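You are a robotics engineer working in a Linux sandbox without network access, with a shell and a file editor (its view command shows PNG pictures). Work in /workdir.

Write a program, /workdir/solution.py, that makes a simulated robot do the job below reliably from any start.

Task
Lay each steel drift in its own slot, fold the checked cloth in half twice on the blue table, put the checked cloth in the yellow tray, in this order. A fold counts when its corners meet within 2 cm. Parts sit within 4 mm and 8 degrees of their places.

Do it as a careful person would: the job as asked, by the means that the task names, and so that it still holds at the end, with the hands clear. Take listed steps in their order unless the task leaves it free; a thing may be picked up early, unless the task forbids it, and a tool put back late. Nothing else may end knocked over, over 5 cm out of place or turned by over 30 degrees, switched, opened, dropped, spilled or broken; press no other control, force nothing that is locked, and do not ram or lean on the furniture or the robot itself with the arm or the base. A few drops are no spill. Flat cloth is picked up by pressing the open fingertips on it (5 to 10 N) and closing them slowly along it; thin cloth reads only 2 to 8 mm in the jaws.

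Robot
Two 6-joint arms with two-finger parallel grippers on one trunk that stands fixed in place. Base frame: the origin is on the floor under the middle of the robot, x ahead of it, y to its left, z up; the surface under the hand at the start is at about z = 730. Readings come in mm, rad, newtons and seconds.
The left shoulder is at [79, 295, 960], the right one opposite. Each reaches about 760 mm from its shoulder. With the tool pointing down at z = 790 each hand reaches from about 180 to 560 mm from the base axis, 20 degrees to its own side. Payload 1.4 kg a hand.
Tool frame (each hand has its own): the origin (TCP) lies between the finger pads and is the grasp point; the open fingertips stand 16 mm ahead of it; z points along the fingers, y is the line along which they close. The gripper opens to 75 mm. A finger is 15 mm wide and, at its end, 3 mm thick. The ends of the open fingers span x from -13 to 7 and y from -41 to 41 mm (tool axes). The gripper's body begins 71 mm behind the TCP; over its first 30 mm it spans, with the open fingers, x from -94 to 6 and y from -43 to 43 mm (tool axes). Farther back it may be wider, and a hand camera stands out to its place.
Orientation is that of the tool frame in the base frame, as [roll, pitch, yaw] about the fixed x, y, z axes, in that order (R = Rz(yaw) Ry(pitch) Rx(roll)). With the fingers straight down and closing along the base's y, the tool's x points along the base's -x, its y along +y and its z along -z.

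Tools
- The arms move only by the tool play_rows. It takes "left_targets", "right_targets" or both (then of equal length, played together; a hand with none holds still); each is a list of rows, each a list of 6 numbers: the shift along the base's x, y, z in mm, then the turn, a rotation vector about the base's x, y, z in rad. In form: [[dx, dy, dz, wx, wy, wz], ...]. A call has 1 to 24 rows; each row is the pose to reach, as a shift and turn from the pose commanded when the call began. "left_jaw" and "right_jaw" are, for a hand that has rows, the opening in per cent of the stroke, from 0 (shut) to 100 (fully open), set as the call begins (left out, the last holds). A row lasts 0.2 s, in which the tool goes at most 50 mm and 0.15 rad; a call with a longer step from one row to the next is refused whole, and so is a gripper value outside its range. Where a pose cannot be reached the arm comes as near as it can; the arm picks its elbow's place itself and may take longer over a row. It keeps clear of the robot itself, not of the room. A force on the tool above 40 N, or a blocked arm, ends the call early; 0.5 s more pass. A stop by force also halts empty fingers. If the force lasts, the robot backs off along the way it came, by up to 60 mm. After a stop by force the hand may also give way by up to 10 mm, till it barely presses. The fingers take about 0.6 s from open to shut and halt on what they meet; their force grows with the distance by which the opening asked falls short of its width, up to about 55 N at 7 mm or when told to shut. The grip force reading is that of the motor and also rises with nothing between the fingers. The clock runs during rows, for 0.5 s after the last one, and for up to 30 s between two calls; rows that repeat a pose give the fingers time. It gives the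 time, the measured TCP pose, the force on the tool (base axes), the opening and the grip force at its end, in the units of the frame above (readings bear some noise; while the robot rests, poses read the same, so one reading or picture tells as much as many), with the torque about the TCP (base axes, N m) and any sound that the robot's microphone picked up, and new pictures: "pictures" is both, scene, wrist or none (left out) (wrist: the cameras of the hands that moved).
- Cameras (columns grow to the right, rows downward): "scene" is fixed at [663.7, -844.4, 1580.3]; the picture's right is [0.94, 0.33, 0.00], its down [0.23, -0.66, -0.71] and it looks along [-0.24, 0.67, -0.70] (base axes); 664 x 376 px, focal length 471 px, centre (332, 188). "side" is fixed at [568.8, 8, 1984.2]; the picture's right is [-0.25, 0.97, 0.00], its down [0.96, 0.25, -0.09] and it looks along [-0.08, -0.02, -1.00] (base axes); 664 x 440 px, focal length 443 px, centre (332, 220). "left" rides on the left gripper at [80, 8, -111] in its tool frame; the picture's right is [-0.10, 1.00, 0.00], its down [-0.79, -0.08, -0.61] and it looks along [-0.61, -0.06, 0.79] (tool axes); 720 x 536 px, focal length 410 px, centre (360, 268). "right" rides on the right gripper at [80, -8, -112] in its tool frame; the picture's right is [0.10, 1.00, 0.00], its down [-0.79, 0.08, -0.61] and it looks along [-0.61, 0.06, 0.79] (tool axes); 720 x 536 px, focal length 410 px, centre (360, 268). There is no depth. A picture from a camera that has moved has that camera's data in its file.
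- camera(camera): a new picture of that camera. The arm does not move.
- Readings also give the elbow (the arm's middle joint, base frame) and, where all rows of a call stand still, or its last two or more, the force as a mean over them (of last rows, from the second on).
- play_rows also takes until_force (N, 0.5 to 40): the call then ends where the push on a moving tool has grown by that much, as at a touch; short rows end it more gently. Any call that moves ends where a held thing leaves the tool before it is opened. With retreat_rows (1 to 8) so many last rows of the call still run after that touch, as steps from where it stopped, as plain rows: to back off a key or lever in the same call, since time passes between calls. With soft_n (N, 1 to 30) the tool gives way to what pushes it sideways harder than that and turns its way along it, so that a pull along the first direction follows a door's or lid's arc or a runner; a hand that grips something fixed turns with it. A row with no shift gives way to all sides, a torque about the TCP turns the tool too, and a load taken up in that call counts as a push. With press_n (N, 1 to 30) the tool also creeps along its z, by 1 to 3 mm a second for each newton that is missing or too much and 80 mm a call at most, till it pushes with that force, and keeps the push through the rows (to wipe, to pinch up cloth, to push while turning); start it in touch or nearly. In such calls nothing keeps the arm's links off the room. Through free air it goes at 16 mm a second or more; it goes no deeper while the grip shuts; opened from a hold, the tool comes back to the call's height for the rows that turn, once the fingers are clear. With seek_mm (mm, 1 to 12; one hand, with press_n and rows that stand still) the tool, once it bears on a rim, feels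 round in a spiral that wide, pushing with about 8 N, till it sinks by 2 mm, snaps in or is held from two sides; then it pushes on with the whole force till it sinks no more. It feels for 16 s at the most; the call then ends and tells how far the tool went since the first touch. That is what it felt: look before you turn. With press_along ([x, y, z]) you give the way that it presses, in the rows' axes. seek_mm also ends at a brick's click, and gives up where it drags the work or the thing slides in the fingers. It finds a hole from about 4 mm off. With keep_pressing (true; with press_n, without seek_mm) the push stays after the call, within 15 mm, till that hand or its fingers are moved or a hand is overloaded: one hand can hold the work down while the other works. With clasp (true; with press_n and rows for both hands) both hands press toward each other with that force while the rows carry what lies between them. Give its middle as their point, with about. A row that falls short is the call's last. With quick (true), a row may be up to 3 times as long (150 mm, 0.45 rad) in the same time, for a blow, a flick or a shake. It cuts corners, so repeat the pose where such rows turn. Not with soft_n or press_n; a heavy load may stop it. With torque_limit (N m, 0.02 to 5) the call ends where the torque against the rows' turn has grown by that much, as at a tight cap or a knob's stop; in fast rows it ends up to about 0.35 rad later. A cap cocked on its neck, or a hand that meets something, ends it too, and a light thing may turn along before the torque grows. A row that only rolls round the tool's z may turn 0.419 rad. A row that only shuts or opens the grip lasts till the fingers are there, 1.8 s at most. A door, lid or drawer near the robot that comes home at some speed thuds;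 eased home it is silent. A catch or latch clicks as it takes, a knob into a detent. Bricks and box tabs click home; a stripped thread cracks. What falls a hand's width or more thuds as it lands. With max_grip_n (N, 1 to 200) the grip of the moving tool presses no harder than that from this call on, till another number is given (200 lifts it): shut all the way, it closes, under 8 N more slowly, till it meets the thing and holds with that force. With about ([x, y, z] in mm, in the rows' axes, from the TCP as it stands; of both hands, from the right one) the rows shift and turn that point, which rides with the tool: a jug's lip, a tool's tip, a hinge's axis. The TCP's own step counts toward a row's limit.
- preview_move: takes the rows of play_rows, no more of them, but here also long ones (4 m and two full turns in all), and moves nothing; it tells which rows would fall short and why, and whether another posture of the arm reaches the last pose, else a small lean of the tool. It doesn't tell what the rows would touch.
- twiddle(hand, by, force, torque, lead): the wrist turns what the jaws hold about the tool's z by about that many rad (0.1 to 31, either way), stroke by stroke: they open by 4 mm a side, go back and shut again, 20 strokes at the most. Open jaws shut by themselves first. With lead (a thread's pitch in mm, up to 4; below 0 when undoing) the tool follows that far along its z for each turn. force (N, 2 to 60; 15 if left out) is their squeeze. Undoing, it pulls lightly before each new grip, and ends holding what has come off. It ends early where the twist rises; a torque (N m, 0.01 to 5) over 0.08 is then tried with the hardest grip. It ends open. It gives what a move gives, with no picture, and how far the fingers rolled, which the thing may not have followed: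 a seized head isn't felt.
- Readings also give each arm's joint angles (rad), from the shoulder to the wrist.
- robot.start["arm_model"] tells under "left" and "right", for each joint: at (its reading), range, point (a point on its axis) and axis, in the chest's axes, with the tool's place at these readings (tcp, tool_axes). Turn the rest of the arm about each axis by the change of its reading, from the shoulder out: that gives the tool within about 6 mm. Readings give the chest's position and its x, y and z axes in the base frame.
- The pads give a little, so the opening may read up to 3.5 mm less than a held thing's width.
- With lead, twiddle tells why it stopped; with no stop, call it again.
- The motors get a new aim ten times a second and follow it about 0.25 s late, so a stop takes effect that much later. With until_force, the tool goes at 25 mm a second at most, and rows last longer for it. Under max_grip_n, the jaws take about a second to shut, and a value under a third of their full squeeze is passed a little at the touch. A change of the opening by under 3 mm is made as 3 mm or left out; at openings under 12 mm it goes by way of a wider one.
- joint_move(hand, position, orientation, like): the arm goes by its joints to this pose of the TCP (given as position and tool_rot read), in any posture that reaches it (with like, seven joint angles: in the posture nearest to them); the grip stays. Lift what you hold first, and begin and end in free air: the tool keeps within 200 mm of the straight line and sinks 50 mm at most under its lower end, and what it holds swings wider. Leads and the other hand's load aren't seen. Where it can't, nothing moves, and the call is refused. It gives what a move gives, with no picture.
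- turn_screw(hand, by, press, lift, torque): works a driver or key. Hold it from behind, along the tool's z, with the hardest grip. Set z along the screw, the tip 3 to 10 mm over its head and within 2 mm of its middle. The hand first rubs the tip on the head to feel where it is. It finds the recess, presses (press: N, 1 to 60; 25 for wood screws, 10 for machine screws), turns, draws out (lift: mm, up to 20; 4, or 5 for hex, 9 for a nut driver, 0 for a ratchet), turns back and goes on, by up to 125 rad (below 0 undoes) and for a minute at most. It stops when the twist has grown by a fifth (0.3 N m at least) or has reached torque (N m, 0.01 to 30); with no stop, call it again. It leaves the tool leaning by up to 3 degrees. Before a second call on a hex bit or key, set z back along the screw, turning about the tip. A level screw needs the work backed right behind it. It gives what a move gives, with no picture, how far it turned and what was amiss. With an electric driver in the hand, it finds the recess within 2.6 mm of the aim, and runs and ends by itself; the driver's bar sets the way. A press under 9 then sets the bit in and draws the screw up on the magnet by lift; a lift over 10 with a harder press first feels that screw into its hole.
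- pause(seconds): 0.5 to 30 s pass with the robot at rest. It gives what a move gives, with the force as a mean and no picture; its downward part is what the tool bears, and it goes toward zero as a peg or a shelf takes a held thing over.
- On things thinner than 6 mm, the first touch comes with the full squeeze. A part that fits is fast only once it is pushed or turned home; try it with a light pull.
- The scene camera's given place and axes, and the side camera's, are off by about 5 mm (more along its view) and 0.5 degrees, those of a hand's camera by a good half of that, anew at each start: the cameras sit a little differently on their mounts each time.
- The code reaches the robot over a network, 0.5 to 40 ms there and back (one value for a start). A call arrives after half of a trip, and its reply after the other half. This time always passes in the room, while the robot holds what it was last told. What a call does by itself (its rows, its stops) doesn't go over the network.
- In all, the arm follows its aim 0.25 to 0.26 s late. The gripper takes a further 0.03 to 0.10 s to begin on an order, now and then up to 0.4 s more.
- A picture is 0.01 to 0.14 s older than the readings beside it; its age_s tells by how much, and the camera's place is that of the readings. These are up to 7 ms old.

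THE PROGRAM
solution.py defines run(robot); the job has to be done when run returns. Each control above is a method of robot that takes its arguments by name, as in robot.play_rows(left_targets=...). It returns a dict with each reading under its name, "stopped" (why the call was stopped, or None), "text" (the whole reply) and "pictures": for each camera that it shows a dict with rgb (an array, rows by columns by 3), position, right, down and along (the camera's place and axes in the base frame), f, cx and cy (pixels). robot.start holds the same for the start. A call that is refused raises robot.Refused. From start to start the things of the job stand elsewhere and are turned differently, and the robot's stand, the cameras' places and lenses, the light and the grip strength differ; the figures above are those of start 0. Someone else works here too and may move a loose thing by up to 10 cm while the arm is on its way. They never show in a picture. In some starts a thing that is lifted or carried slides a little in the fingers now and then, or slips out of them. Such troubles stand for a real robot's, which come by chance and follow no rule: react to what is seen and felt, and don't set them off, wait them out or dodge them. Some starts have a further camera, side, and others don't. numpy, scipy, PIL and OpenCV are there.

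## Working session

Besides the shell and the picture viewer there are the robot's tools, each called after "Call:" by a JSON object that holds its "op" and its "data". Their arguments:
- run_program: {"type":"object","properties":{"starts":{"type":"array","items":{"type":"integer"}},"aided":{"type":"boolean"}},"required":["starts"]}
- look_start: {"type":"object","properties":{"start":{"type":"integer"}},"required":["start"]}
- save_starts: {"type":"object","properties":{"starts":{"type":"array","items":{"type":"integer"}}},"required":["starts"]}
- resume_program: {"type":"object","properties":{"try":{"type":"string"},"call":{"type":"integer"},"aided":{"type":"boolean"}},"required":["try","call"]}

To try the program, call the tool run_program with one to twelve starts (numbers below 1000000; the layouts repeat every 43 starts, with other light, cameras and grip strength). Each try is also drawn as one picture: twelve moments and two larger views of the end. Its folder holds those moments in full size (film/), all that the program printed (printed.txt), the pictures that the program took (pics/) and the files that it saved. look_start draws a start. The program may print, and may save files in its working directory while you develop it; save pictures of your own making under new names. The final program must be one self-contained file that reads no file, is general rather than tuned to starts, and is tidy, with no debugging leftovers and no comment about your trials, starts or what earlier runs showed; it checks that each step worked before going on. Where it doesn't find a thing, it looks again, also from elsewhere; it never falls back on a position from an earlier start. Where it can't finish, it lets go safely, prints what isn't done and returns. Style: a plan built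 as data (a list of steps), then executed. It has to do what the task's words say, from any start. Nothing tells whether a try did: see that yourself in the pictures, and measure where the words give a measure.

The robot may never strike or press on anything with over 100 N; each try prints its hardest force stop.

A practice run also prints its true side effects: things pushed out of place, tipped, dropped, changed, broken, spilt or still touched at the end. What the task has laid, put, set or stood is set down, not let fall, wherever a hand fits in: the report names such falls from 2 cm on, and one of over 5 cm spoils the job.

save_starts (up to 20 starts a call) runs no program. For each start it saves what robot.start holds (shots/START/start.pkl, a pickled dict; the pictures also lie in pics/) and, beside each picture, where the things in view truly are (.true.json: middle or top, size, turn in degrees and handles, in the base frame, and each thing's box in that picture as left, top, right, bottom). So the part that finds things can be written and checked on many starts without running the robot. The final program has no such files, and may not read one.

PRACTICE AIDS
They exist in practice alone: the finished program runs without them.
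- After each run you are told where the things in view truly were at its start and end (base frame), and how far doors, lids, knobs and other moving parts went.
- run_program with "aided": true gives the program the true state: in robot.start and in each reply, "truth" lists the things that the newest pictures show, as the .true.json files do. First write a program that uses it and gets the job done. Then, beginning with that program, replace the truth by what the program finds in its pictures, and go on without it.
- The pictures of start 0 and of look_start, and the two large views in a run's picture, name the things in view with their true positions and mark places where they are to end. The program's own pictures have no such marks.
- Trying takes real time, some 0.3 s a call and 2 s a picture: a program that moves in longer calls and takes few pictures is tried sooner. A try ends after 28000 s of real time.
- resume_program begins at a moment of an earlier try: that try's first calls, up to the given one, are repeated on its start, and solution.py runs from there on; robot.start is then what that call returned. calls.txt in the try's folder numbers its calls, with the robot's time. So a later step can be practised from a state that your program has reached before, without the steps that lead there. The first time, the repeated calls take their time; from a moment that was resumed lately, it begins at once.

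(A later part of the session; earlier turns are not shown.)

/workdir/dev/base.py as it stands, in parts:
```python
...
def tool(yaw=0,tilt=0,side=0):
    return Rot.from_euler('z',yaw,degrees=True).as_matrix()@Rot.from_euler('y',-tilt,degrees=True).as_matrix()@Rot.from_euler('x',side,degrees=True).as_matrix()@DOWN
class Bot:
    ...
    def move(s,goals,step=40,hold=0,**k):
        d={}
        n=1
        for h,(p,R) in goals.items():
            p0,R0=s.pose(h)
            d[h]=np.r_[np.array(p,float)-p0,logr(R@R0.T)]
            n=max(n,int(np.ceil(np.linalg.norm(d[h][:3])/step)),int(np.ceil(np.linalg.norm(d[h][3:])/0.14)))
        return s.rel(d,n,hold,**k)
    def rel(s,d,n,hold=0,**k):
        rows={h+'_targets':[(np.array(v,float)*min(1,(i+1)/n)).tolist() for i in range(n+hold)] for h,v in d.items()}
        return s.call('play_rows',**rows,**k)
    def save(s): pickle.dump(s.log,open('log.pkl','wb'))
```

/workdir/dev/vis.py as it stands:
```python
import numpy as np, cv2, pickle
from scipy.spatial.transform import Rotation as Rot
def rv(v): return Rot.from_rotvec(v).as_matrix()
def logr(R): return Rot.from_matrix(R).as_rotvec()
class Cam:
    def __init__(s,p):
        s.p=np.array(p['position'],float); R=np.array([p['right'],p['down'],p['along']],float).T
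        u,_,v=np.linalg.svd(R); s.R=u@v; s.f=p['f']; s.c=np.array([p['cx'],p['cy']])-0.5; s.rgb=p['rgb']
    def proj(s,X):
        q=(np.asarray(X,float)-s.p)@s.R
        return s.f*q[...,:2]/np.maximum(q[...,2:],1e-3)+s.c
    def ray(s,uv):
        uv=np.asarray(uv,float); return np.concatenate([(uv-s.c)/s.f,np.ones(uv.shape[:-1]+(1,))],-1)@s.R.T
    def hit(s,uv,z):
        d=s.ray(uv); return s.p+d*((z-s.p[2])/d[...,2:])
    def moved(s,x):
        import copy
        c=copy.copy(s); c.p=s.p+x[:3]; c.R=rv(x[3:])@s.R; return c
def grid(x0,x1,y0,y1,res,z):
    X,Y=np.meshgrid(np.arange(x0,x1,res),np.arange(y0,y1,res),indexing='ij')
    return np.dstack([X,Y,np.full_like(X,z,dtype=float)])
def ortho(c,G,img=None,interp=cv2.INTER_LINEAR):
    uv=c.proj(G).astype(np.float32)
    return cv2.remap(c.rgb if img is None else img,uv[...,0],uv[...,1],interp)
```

View /workdir/dev/m1.png

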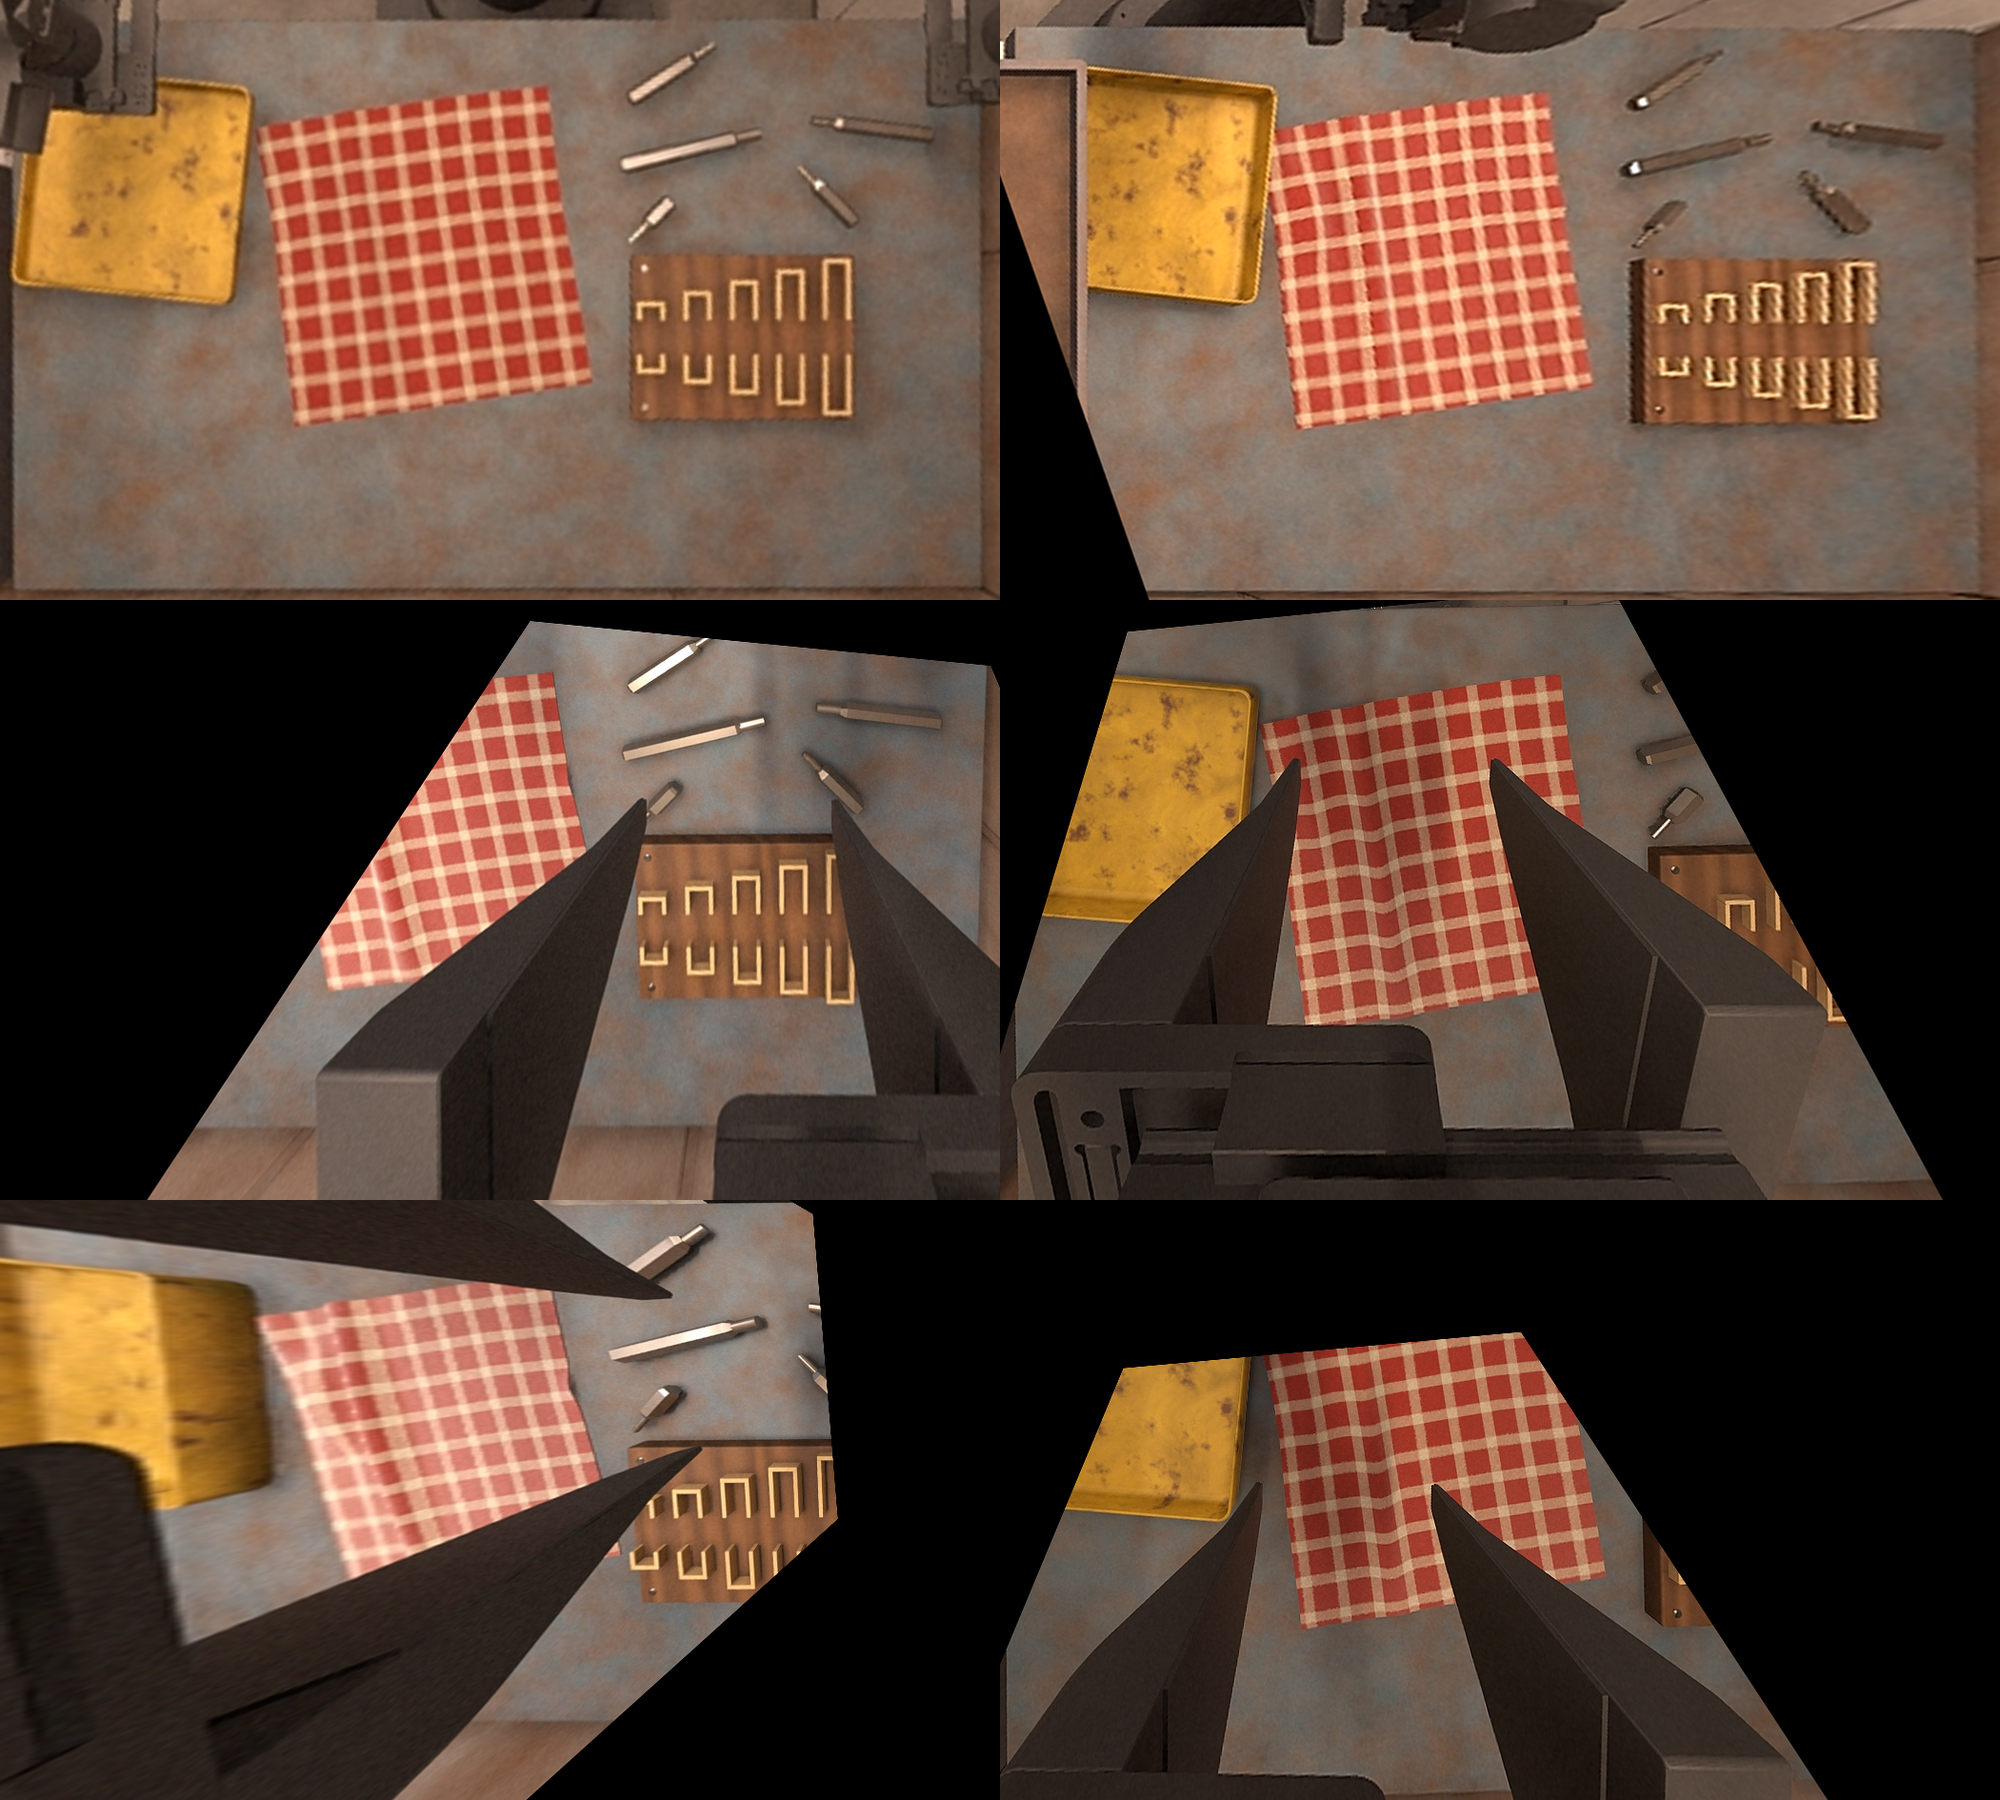

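```bash
cd /workdir; cat > dev/t1.py <<'E'
import sys; sys.path.insert(0,'dev')
from vis import *
log=pickle.load(open('runs/004_start0/log.pkl','rb'))
G=grid(230,860,-540,510,1.,730)
def chroma(rgb):
    f=cv2.GaussianBlur(rgb.astype(np.float32),(0,0),1.0)+4
    return np.log(f[...,0]/f[...,2])
def show(c): 
    return np.clip((c-0.25)*400+128,0,255).astype(np.uint8)
ims=[]
for i,n in[(22,'side'),(21,'scene'),(1,'left'),(14,'right')]:
    c=Cam(log[i][2]['pictures'][n]); ims.append(show(ortho(c,G,chroma(c.rgb))))
a=np.vstack([np.hstack(ims[i:i+2]) for i in (0,2)])
b=np.hstack([show(chroma(log[i][2]['pictures']['left']['rgb']))[:,:700] for i in (2,10,12)])
cv2.imwrite('dev/m1.png',np.vstack([a,b]))
E
python3 dev/t1.py
```

```text
(no output)
```

View /workdir/dev/m1.png

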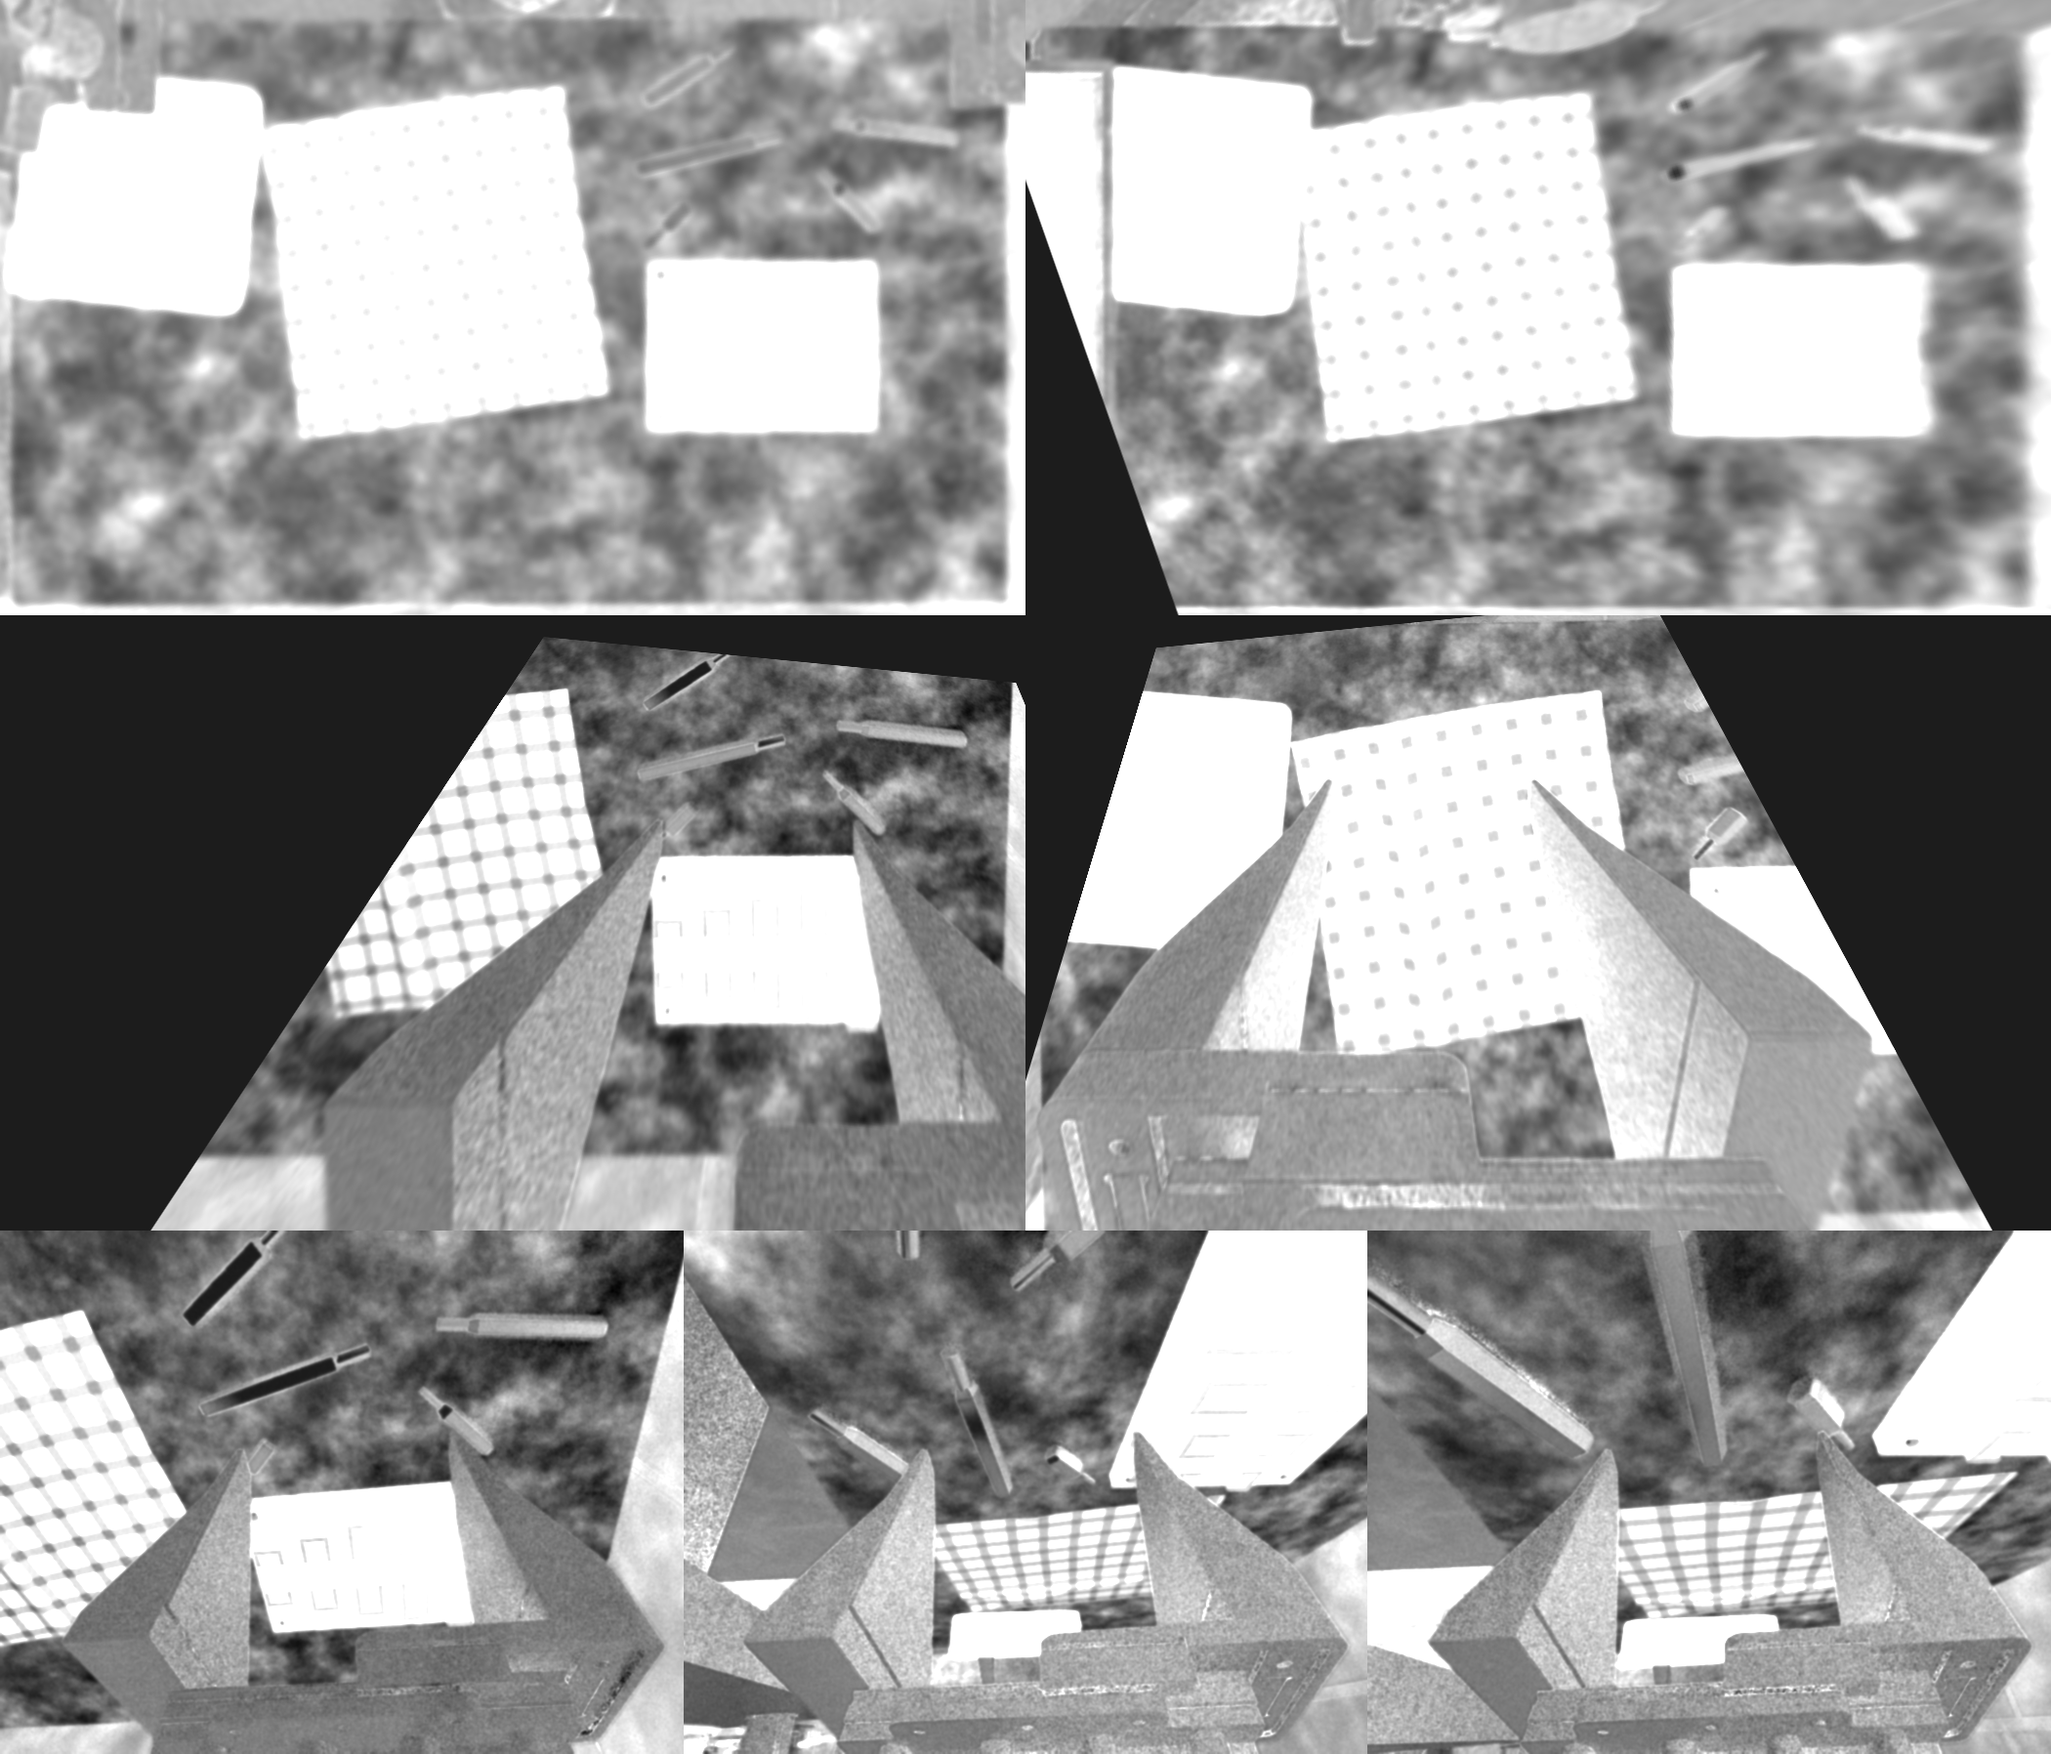

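```bash
cd /workdir; cat > dev/kin.py <<'E'
import numpy as np
from scipy.spatial.transform import Rotation as Rot
def rv(v): return Rot.from_rotvec(v).as_matrix()
def logr(R): return Rot.from_matrix(R).as_rotvec()
J=[0,1,3,4,5,6]
class Kin:
    def __init__(s,start,h):
        m=start['arm_model'][h]
        C=np.array(start['chest axes'],float).T; c=np.array(start['chest position'],float)
        s.at=np.array(m['at'])[J]; s.lim=np.array(m['range'])[J]
        s.pt=np.array(m['point'])[J]@C.T+c; s.ax=np.array(m['axis'])[J]@C.T; s.ax/=np.linalg.norm(s.ax,axis=1)[:,None]
        s.p=C@np.array(m['tcp'])+c; u,_,v=np.linalg.svd(C@np.array(m['tool_axes']).T); s.R=u@v
    def fk(s,q,jac=False):
        R=np.eye(3); t=np.zeros(3); P=[];A=[]
        for i in range(6):
            P.append(R@s.pt[i]+t); A.append(R@s.ax[i])
            Ri=rv(s.ax[i]*(q[i]-s.at[i]))
            t=t+R@(s.pt[i]-Ri@s.pt[i]); R=R@Ri
        p=R@s.p+t
        if jac: return p,R@s.R,np.vstack([np.cross(A,p-np.array(P)).T,np.array(A).T])
        return p,R@s.R
    def ik(s,p,R,q=None,n=40,lim=True):
        q=(s.at if q is None else q).copy(); W=np.array([1,1,1,200,200,200.])
        for _ in range(n):
            a,B,Jm=s.fk(q,True); e=np.r_[p-a,logr(R@B.T)]*W
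            if np.linalg.norm(e)<1e-3: break
            Jw=Jm*W[:,None]
            d=np.linalg.solve(Jw.T@Jw+np.eye(6)*20,Jw.T@e)
            q=q+d*min(1,0.4/np.abs(d).max())
            if lim: q=np.clip(q,*s.lim.T)
        return q,np.linalg.norm(e)
E
cat > dev/t2.py <<'E'
import sys; sys.path.insert(0,'dev')
from kin import *; import pickle
np.set_printoptions(suppress=True,precision=2,linewidth=160)
log=pickle.load(open('runs/004_start0/log.pkl','rb'))
for h in('left','right'):
    k=Kin(log[0][2],h)
    cp=np.array(log[0][2][h+'_position']); cR=Rot.from_euler('xyz',log[0][2][h+'_tool_rot']).as_matrix()
    for n,a,o in log[1:]:
        if h+'_targets' not in a: continue
        q=np.array(o[h+'_joint angles'])[J]; p,R=k.fk(q)
        P=np.array(o[h+'_position']); RR=Rot.from_euler('xyz',o[h+'_tool_rot']).as_matrix()
        print(h,q,p-P,np.degrees(logr(R@RR.T)))
    for i in (1,9,14):
        o=log[i][2]
        if h in o['pictures']:
            pic=o['pictures'][h]; P=np.array(o[h+'_position']); RR=Rot.from_euler('xyz',o[h+'_tool_rot']).as_matrix()
            print((pic['position']-P)@RR, pic['right']@RR,pic['down']@RR,pic['along']@RR)
print(log[3][2]['text'])
E
python3 dev/t2.py
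```

```text
left [0.16 0.19 1.75 1.21 1.57 0.16] [ 0.24 -0.1   0.38] [-0.1  -0.07  0.12]
left [0.13 0.56 1.28 1.52 1.54 0.13] [-0.03 -0.56  0.  ] [-0.04  0.    0.02]
left [0.12 0.61 1.22 1.53 1.54 0.12] [ 0.25  0.1  -0.06] [ 0.01 -0.05  0.06]
left [0.1  1.1  0.6  1.42 1.56 0.09] [-0.32 -0.12  0.26] [-0.1   0.07  0.01]
left [0.1  1.29 0.34 1.53 1.57 0.09] [ 0.18 -0.69  0.04] [-0.05 -0.02 -0.1 ]
left [0.18 1.11 0.8  0.92 1.62 0.17] [-0.21 -0.06  0.08] [-0.03  0.03  0.05]
left [0.1  1.02 1.13 0.6  1.61 0.1 ] [-0.34 -0.16 -0.15] [-0.01  0.02  0.07]
left [-0.    0.98  1.16  0.57  1.58  0.01] [-0.4   0.59 -0.41] [0.07 0.13 0.12]
left [-0.07  0.84  1.12  1.16  1.59  0.96] [ 0.03 -0.3   0.42] [-0.07 -0.06  0.01]
left [-0.04  0.35  1.92  0.83  1.23 -1.42] [-0.36 -0.57 -0.06] [-0.02  0.05 -0.04]
left [ 0.04  0.42  1.86  1.02  1.26 -2.05] [-0.14 -0.49 -0.01] [ 0.05  0.05 -0.1 ]
left [ 0.29  0.44  2.07  0.45  1.26 -1.03] [ 0.1  -0.53  0.51] [-0.08 -0.11 -0.03]
left [0.16 0.18 1.78 1.2  1.56 0.15] [-0.11  0.04  0.25] [-0.02  0.12 -0.04]
left [-0.34  0.11  1.81  1.21  1.57 -0.33] [-0.44 -0.1  -0.  ] [0.07 0.09 0.  ]
[  80.14    7.45 -110.76] [-0.1  1.  -0. ] [-0.79 -0.08 -0.61] [-0.61 -0.06  0.79]
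[  80.51    7.63 -111.23] [-0.1  1.  -0. ] [-0.79 -0.08 -0.61] [-0.61 -0.06  0.79]
right [0.41 0.44 1.44 1.41 1.51 0.41] [-0.33 -0.26  0.36] [-0.01  0.02 -0.  ]
right [0.23 0.72 1.16 1.27 1.57 0.23] [-0.36 -0.05 -0.15] [0.05 0.01 0.  ]
right [0.46 0.92 1.   1.21 1.57 0.11] [-0.14  0.27 -0.08] [ 0.09 -0.04 -0.01]
right [0.21 0.93 1.22 0.47 1.67 0.16] [-0.47  0.08 -0.37] [-0.03  0.03 -0.03]
right [0.13 0.66 1.75 0.75 1.58 0.14] [-0.34 -0.19  0.1 ] [ 0.03 -0.02  0.  ]
right [-0.18  0.07  1.87  1.21  1.58 -0.17] [-0.26 -0.12 -0.22] [ 0.05 -0.    0.06]
[  80.92   -8.55 -111.96] [ 0.1  1.  -0. ] [-0.79  0.08 -0.61] [-0.61  0.06  0.79]
time_s: 2.7
left_position: [384.4, 249.8, 947.9]
left_tool_rot: [-3.141, -0.22, -3.138]
left_ft_force: [-1.0, 0.5, 0.2]
left_wrist_torque: [0.06, 0.03, -0.01]
left_gripper_width: 75.0
left_finger_force: 0.0
left_joint angles: [0.122, 0.607, 0.0, 1.22, 1.532, 1.543, 0.124]
left_elbow: [228.8, 278.8, 1177.0]
left hand out of reach, approached as far as the arm can: row 1 (row 1: joint 4 at its end (1 is at the shoulder); short by 25.0 mm and 0.0 rad)
right_position: [269.4, -49.5, 952.4]
right_tool_rot: [3.141, 0.007, -3.14]
right_ft_force: [-1.2, 0.4, 0.7]
right_wrist_torque: [0.0, 0.01, -0.01]
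right_gripper_width: 75.0
right_finger_force: 0.1
right_joint angles: [0.782, 0.321, 0.0, 1.559, 1.257, 1.576, 0.78]
right_elbow: [132.9, -226.9, 1211.2]
left joints allow a turn about the tool's z of: [2.269, -1.92]
chest position: [-0.2, 0.0, 960.0]
chest axes: [[1.0, 0.0, 0.0], [0.0, 1.0, 0.0], [0.0, 0.0, 1.0]]
```

```bash
cd /workdir; cat > dev/reg.py <<'E'
from vis import *
TABLE=730.
RES=2.; X0,X1,Y0,Y1=150,950,-620,640
G=grid(X0,X1,Y0,Y1,RES,TABLE)
def blur(a,s): return cv2.GaussianBlur(a,(0,0),s)
def mblur(a,w,s): return blur(a*w,s)/(blur(w,s)+1e-4)
def disk(r): return cv2.getStructuringElement(cv2.MORPH_ELLIPSE,(2*r+1,2*r+1))
def layers(c,hand=None,s=1.0):
    f=blur(c.rgb.astype(np.float32),s)+2
    ch=np.log(f[...,0]/f[...,2]); lum=np.log(f.mean(2))
    ok=np.ones(ch.shape,np.uint8)
    if hand:
        P=[np.array([[248,208],[275,240],[275,536],[0,536],[0,400],[50,400]]),np.array([[462,192],[448,215],[465,400],[700,420],[650,330]]),np.array([[0,395],[720,385],[720,536],[0,536]])]
        if hand=='right': P=[np.c_[720-p[:,0],p[:,1]] for p in P]
        for p in P: cv2.fillPoly(ok,[p],0)
        ok=cv2.erode(ok,disk(6))
    g=np.hypot(cv2.Sobel(blur(lum,1.),cv2.CV_32F,1,0),cv2.Sobel(blur(lum,1.),cv2.CV_32F,0,1))/8
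    bad=((g>0.04)|(ch>0.62)).astype(np.uint8)
    ok&=1-cv2.dilate(cv2.morphologyEx(bad,cv2.MORPH_CLOSE,disk(9 if hand else 3)),disk(3 if hand else 1))
    return ch,ok.astype(np.float32)
def warp(c,ch,ok,Gs):
    q=(Gs-c.p)@c.R; uv=(c.f*q[...,:2]/np.maximum(q[...,2:],1)+c.c).astype(np.float32)
    a=cv2.remap(ch,uv,None,cv2.INTER_LINEAR); w=cv2.remap(ok,uv,None,cv2.INTER_LINEAR)
    d=Gs-c.p; r=np.linalg.norm(d,axis=-1)
    return a,((w>0.9)&(-d[...,2]/r>0.3)).astype(np.float32),r
def register(c,ch,ok,ref,rw,scales=(8,8,8,4,4,4,2,2,1.2,1.2,1.2),prior=(30,30,30,.1,.1,.1),verbose=False):
    x=np.zeros(6); c0=c; Pm=np.diag(1/np.array(prior)**2)
    for s in scales:
        a,w,r=warp(c,ch,ok,G); w*=rw
        bp=lambda v: mblur(v,w,s)-mblur(v,w,s*5)
        A,B=bp(a),bp(ref)
        sel=w>0; st=max(1,int(s)); sub=np.zeros_like(sel); sub[::st,::st]=True; sel&=sub
        if sel.sum()<20: return c,0,None
        gain=np.median(np.abs(B[sel]))/np.median(np.abs(A[sel])); A=A*gain
        e=A-B; en=mblur(e*e,w,s*2)[sel]; sig=np.median(en); wt=1/(1+(en/sig/2)**2)
        M=(mblur(a,w,s)*gain+mblur(ref,w,s))/2; gx,gy=np.gradient(M,RES)
        d=G[sel]-c.p; g=np.stack([gx[sel],gy[sel]],1); g3=np.c_[g,-(g*d[:,:2]).sum(1)/d[:,2]]
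        Jm=np.c_[g3,np.cross(d,g3)]
        k=wt/sig/(4*np.pi*(s/st)**2)
        H=Jm.T@(Jm*k[:,None])+Pm; dx=np.linalg.solve(H,Jm.T@(e[sel]*k)-Pm@x)
        x=x+dx; c=c0.moved(x)
        ncc=np.corrcoef(A[sel],B[sel])[0,1]
        if verbose: print(s,dx.round(3),ncc)
    return c,ncc,np.sqrt(np.diag(np.linalg.inv(H)))
E
cat > dev/t3.py <<'E'
import sys,time; sys.path.insert(0,'dev')
from reg import *; from kin import *
np.set_printoptions(suppress=True,precision=2,linewidth=200)
log=pickle.load(open('runs/004_start0/log.pkl','rb'))
tab=((abs(G[...,0]-545)<275)&(abs(G[...,1]+15)<485)&(G[...,0]>285))
for refi,refn in((22,'side'),(21,'scene')):
  c=Cam(log[refi][2]['pictures'][refn]); ch,ok=layers(c,s=0.6); ref,rw,_=warp(c,ch,ok,G); rw*=tab
  for i,(n,a,o) in enumerate(log):
    for h in('left','right'):
        if h not in o['pictures']: continue
        c=Cam(o['pictures'][h]); ch,ok=layers(c,h,1.5); t=time.time()
        c2,ncc,sd=register(c,ch,ok,ref,rw)
        P=np.array(o[h+'_position']); RR=Rot.from_euler('xyz',o[h+'_tool_rot']).as_matrix()
        D=c2.R@c.R.T; P2=c2.p+D@(P-c.p)
        k=Kin(log[0][2],h); q0,_=k.ik(P,RR,np.array(o[h+'_joint angles'])[J],lim=False); q1,_=k.ik(P2,D@RR,q0,lim=False)
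        print(i,h,round(ncc,2),'dp',P2-P,'dr',np.degrees(logr(D)),'dq',np.degrees(q1-q0),'sd',None if sd is None else (sd[:3],np.degrees(sd[3:])),round(time.time()-t,1))
E
python3 dev/t3.py
```

```text
0 left 0.97 dp [ 4.64 -5.27  0.23] dr [-0.54 -3.25 -0.31] dq [ 0.9  -1.76  1.58 -3.09  0.36  0.58] sd (array([0.16, 0.17, 0.21]), array([0.02, 0.03, 0.01])) 1.4
0 right 0.96 dp [11.48 -9.91 -9.3 ] dr [-0.28  0.71 -0.75] dq [-2.62  1.1   0.76 -1.16 -0.28 -1.87] sd (array([0.26, 0.24, 0.29]), array([0.02, 0.05, 0.02])) 1.3
1 left 0.97 dp [ 4.77 -4.84  0.7 ] dr [-0.22 -3.2  -0.45] dq [ 0.94 -1.78  1.44 -2.86  0.32  0.48] sd (array([0.18, 0.22, 0.23]), array([0.03, 0.03, 0.02])) 1.2
2 left 0.96 dp [ 5.08 -4.98 -2.99] dr [-0.32 -3.68 -0.56] dq [ 0.79 -2.23  2.82 -4.29  0.12  0.25] sd (array([0.92, 0.65, 0.29]), array([0.09, 0.15, 0.03])) 1.3
3 left 0.96 dp [ 4.59 -4.55 -3.07] dr [-0.37 -3.76 -0.58] dq [ 0.71 -2.53  3.37 -4.63  0.09  0.14] sd (array([0.96, 0.66, 0.31]), array([0.1 , 0.16, 0.03])) 1.3
4 left 0.96 dp [ 5.26 -4.61  1.93] dr [-0.28 -3.48 -0.43] dq [ 0.52 -4.5   7.73 -6.73  0.1   0.08] sd (array([0.21, 0.23, 0.22]), array([0.02, 0.04, 0.02])) 1.2
5 left 0.42 dp [ 38.32  -2.87 -31.38] dr [ 6.74 -5.79  1.57] dq [ 2.02  3.45  0.   -8.34  7.41  3.46] sd (array([1.64, 2.37, 1.58]), array([0.27, 0.44, 0.32])) 1.2
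6 left 0.97 dp [-6.15 -1.37  0.15] dr [-0.15 -2.43 -0.17] dq [ 0.37 -5.55 11.01 -7.86  0.35  0.09] sd (array([0.15, 0.25, 0.23]), array([0.02, 0.04, 0.03])) 1.3
7 left 0.97 dp [-9.75 -2.92 -6.17] dr [ 0.21 -0.72 -0.37] dq [ 0.53 -2.41  6.36 -4.65  0.32  0.03] sd (array([0.24, 0.68, 0.27]), array([0.05, 0.06, 0.11])) 1.3
8 left 0.96 dp [ 2.05 -1.61  4.85] dr [ 0.31 -2.9  -0.12] dq [ 0.28 -2.59  4.58 -4.89  0.35  0.  ] sd (array([0.21, 0.45, 0.3 ]), array([0.04, 0.06, 0.07])) 1.2
9 left 0.96 dp [ 1.91 -2.6   0.01] dr [ 0.45 -2.79 -0.6 ] dq [ 0.45 -2.69  4.57 -4.7   0.25 -0.16] sd (array([0.42, 0.4 , 0.39]), array([0.08, 0.08, 0.05])) 1.3
10 left 0.96 dp [ 6.42 -5.2   3.25] dr [-0.22 -3.33 -0.37] dq [ 0.74 -1.82  1.89 -3.52 -0.32  0.42] sd (array([0.2 , 0.24, 0.35]), array([0.06, 0.03, 0.03])) 1.1
11 left 0.96 dp [ 6.69 -5.7   2.22] dr [-0.62 -3.5  -0.08] dq [ 0.67 -1.9   2.06 -3.86 -0.56  0.56] sd (array([0.42, 0.22, 0.3 ]), array([0.05, 0.08, 0.04])) 1.3
12 left 0.66 dp [16.11 -9.57  5.24] dr [ 1.18  2.7  -2.77] dq [ 0.83  4.79 -9.49  8.25  0.03 -2.06] sd (array([0.79, 0.75, 1.06]), array([0.28, 0.16, 0.15])) 1.2
13 left 0.96 dp [ 4.79 -5.22  0.03] dr [-0.38 -3.35 -0.6 ] dq [ 0.97 -1.9   1.67 -3.15  0.18  0.37] sd (array([0.25, 0.23, 0.25]), array([0.03, 0.05, 0.02])) 1.2
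14 right 0.95 dp [11.83 -9.05 -8.68] dr [ 0.27  0.35 -1.03] dq [-2.3   2.02 -0.86 -0.86 -0.18 -1.32] sd (array([0.56, 0.31, 0.38]), array([0.03, 0.09, 0.03])) 1.2
15 right 0.97 dp [11.04 -7.02 -8.08] dr [ 0.74  0.39 -0.68] dq [-1.53  2.98 -3.19  0.44 -0.79 -0.86] sd (array([0.38, 0.37, 0.38]), array([0.03, 0.07, 0.03])) 1.2
16 right 0.96 dp [12.45 -6.73 -8.62] dr [ 0.32  0.79 -0.66] dq [-1.62  3.84 -5.06  1.81 -0.63 -0.95] sd (array([0.33, 0.56, 0.31]), array([0.07, 0.07, 0.05])) 1.2
17 right 0.97 dp [12.75 -7.83 -5.83] dr [ 0.85  0.95 -0.04] dq [-1.45  4.05 -6.6   3.25 -1.58 -0.73] sd (array([0.12, 0.25, 0.19]), array([0.02, 0.04, 0.04])) 1.1
18 right 0 dp [0. 0. 0.] dr [0. 0. 0.] dq [0. 0. 0. 0. 0. 0.] sd None 0.1
19 right 0.96 dp [12.74 -6.31 -8.02] dr [ 1.08  0.04 -0.65] dq [-1.43  3.44 -1.97 -1.23 -1.04 -0.8 ] sd (array([0.51, 0.41, 0.53]), array([0.03, 0.08, 0.04])) 1.2
20 left 0.97 dp [3.98 0.18 0.28] dr [ 0.83 -3.13 -0.46] dq [ 0.12 -2.19  1.91 -2.94 -0.29 -0.32] sd (array([0.2 , 0.27, 0.3 ]), array([0.03, 0.04, 0.02])) 1.2
0 left 0.93 dp [12.77 -8.22 -1.48] dr [-0.43 -3.16 -0.35] dq [ 1.05  0.26 -0.46 -2.96  0.45  0.69] sd (array([0.23, 0.24, 0.34]), array([0.02, 0.04, 0.02])) 1.2
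0 right 0.91 dp [ 19.07 -10.98 -12.27] dr [-0.17  0.65 -0.89] dq [-3.58  2.15  0.01 -1.57 -0.32 -2.69] sd (array([0.38, 0.34, 0.37]), array([0.04, 0.07, 0.03])) 1.2
1 left 0.92 dp [ 12.65 -10.53  -2.12] dr [ 0.31 -3.3  -0.23] dq [ 1.94  0.19 -0.25 -3.11  0.92  1.69] sd (array([0.25, 0.51, 0.37]), array([0.07, 0.05, 0.03])) 1.3
2 left 0.92 dp [ 13.98 -10.15  -5.51] dr [ 0.12 -3.41 -0.62] dq [ 1.51  0.5  -0.74 -3.15  0.41  0.99] sd (array([1.44, 0.99, 0.45]), array([0.14, 0.24, 0.05])) 1.2
3 left 0.92 dp [ 14.6  -10.2   -5.29] dr [ 0.23 -3.15 -0.64] dq [ 1.5   0.97 -1.46 -2.62  0.48  0.97] sd (array([1.49, 0.99, 0.46]), array([0.15, 0.25, 0.04])) 1.3
4 left 0.93 dp [10.92 -6.33  1.59] dr [-0.11 -3.4  -0.48] dq [ 0.7  -1.38  1.87 -3.87  0.26  0.2 ] sd (array([0.32, 0.34, 0.34]), array([0.03, 0.06, 0.04])) 1.3
5 left 0.22 dp [ 46.96   3.66 -29.07] dr [ 4.48 -3.92  0.82] dq [ 0.54  3.47 -0.   -7.23  4.86  1.32] sd (array([1.95, 3.02, 1.93]), array([0.35, 0.54, 0.36])) 1.1
6 left 0.95 dp [-0.42 -2.17 -0.09] dr [-0.09 -2.32 -0.33] dq [ 0.34 -3.51  7.13 -5.93  0.32 -0.1 ] sd (array([0.2 , 0.32, 0.28]), array([0.02, 0.05, 0.04])) 1.3
7 left 0.94 dp [-3.56 -5.09 -6.54] dr [ 0.34 -0.66 -0.27] dq [ 0.74 -0.74  3.18 -3.04  0.56  0.27] sd (array([0.35, 1.  , 0.38]), array([0.07, 0.08, 0.16])) 1.2
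8 left 0.93 dp [ 8.33 -3.48  4.42] dr [ 0.41 -2.83 -0.15] dq [ 0.52 -0.94  1.52 -3.41  0.54  0.15] sd (array([0.34, 0.67, 0.45]), array([0.06, 0.08, 0.1 ])) 1.2
9 left 0.91 dp [ 9.37 -4.94 -2.58] dr [ 0.68 -2.91 -0.38] dq [ 0.87 -0.8   1.8  -3.93  0.51  0.46] sd (array([0.74, 0.76, 0.65]), array([0.12, 0.13, 0.09])) 1.6
10 left 0.95 dp [13.38 -9.49  1.73] dr [-0.15 -3.31 -0.26] dq [ 1.53 -0.4   0.32 -3.67 -0.16  1.36] sd (array([0.27, 0.32, 0.41]), array([0.07, 0.04, 0.04])) 1.3
11 left 0.92 dp [ 13.78 -10.41  -0.47] dr [-0.77 -3.32 -0.27] dq [ 1.33 -0.08  0.1  -3.68 -0.74  1.02] sd (array([0.52, 0.28, 0.38]), array([0.06, 0.1 , 0.06])) 1.2
12 left 0.62 dp [ 22.23 -18.    -1.27] dr [ 1.88  2.61 -3.38] dq [  2.09   7.18 -11.68   8.01   0.78  -1.49] sd (array([0.84, 0.86, 1.42]), array([0.38, 0.17, 0.16])) 1.3
13 left 0.92 dp [12.97 -8.9  -2.57] dr [-0.27 -3.41 -0.62] dq [ 1.43  0.01  0.01 -3.44  0.32  0.8 ] sd (array([0.35, 0.33, 0.38]), array([0.04, 0.06, 0.03])) 1.1
14 right 0.94 dp [ 17.73  -8.74 -11.78] dr [ 0.29  0.1  -1.22] dq [-2.58  3.15 -1.92 -1.15 -0.09 -1.4 ] sd (array([1.19, 0.83, 0.38]), array([0.12, 0.2 , 0.04])) 1.2
15 right 0.91 dp [ 15.75  -5.17 -10.67] dr [ 0.73  0.23 -0.92] dq [-1.44  4.27 -4.88  0.69 -0.76 -0.53] sd (array([0.5 , 0.5 , 0.46]), array([0.04, 0.09, 0.05])) 1.1
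16 right 0.96 dp [ 18.11  -6.08 -11.06] dr [ 0.43  0.67 -0.81] dq [-1.85  5.62 -7.88  2.69 -0.67 -1.03] sd (array([0.37, 0.66, 0.37]), array([0.09, 0.08, 0.06])) 1.1
17 right 0.97 dp [16.67 -6.96 -6.88] dr [ 0.95  0.82 -0.11] dq [-1.46  5.12 -8.35  3.8  -1.62 -0.63] sd (array([0.12, 0.24, 0.17]), array([0.02, 0.04, 0.04])) 1.1
18 right 0 dp [0. 0. 0.] dr [0. 0. 0.] dq [0. 0. 0. 0. 0. 0.] sd None 0.1
19 right 0.97 dp [ 19.21  -3.86 -12.44] dr [ 1.19 -0.12 -0.73] dq [-0.83  4.73 -2.47 -2.16 -1.19 -0.12] sd (array([0.42, 0.34, 0.44]), array([0.04, 0.06, 0.03])) 1.1
20 left 0.92 dp [12.26 -6.02 -0.64] dr [ 1.25 -3.04 -0.32] dq [ 1.99 -0.95  0.78 -3.12  0.27  1.66] sd (array([0.32, 0.44, 0.48]), array([0.05, 0.06, 0.04])) 1.1
```

```bash
cd /workdir; cat > dev/e2.py <<'E'
def run(robot):
    b=Bot(robot)
    np.set_printoptions(suppress=True,precision=1,linewidth=200)
    def rep(tag,h):
        o=b.last
        cl=[t for t in o.get('truth',[]) if t['name']=='checked cloth']
        print(len(b.log)-1,tag,o[h+'_position'],o[h+'_ft_force'],o[h+'_gripper_width'],o[h+'_finger_force'],o['time_s'],round(time.time()-t0,1),cl[0].get('own_corners') if cl else None)
    t0=time.time()
    h='right'
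    for (x,y,w,tilt) in ((640,-190,60,25),(380,-215,40,0)):
        R=tool(7,tilt)
        b.move({h:([x,y,800],R)},right_jaw=w,pictures='wrist'); rep('above',h)
        b.move({h:([x,y,765],R)}); rep('near',h)
        b.rel({h:[0,0,0,0,0,0]},12,press_n=7,press_along=[0,0,-1],pictures='wrist'); rep('press',h); print(b.last['text'][-300:])
        b.rel({h:[0,0,0,0,0,0]},8,press_n=7,press_along=[0,0,-1],right_jaw=0,max_grip_n=40,pictures='both'); rep('shut',h); print(b.last['text'][-300:])
        b.rel({h:[-20,0,80,0,0,0]},6,pictures='both'); rep('lift',h)
        b.rel({h:[20,0,-72,0,0,0]},6,pictures='both'); rep('down',h)
        b.rel({h:[0,0,0,0,0,0]},4,right_jaw=w,pictures='wrist'); rep('open',h)
        b.rel({h:[-30,0,80,0,0,0]},4,pictures='both'); rep('up',h)
    b.save()
E
cat dev/base.py dev/e2.py > solution.py
```

```text
(no output)
```

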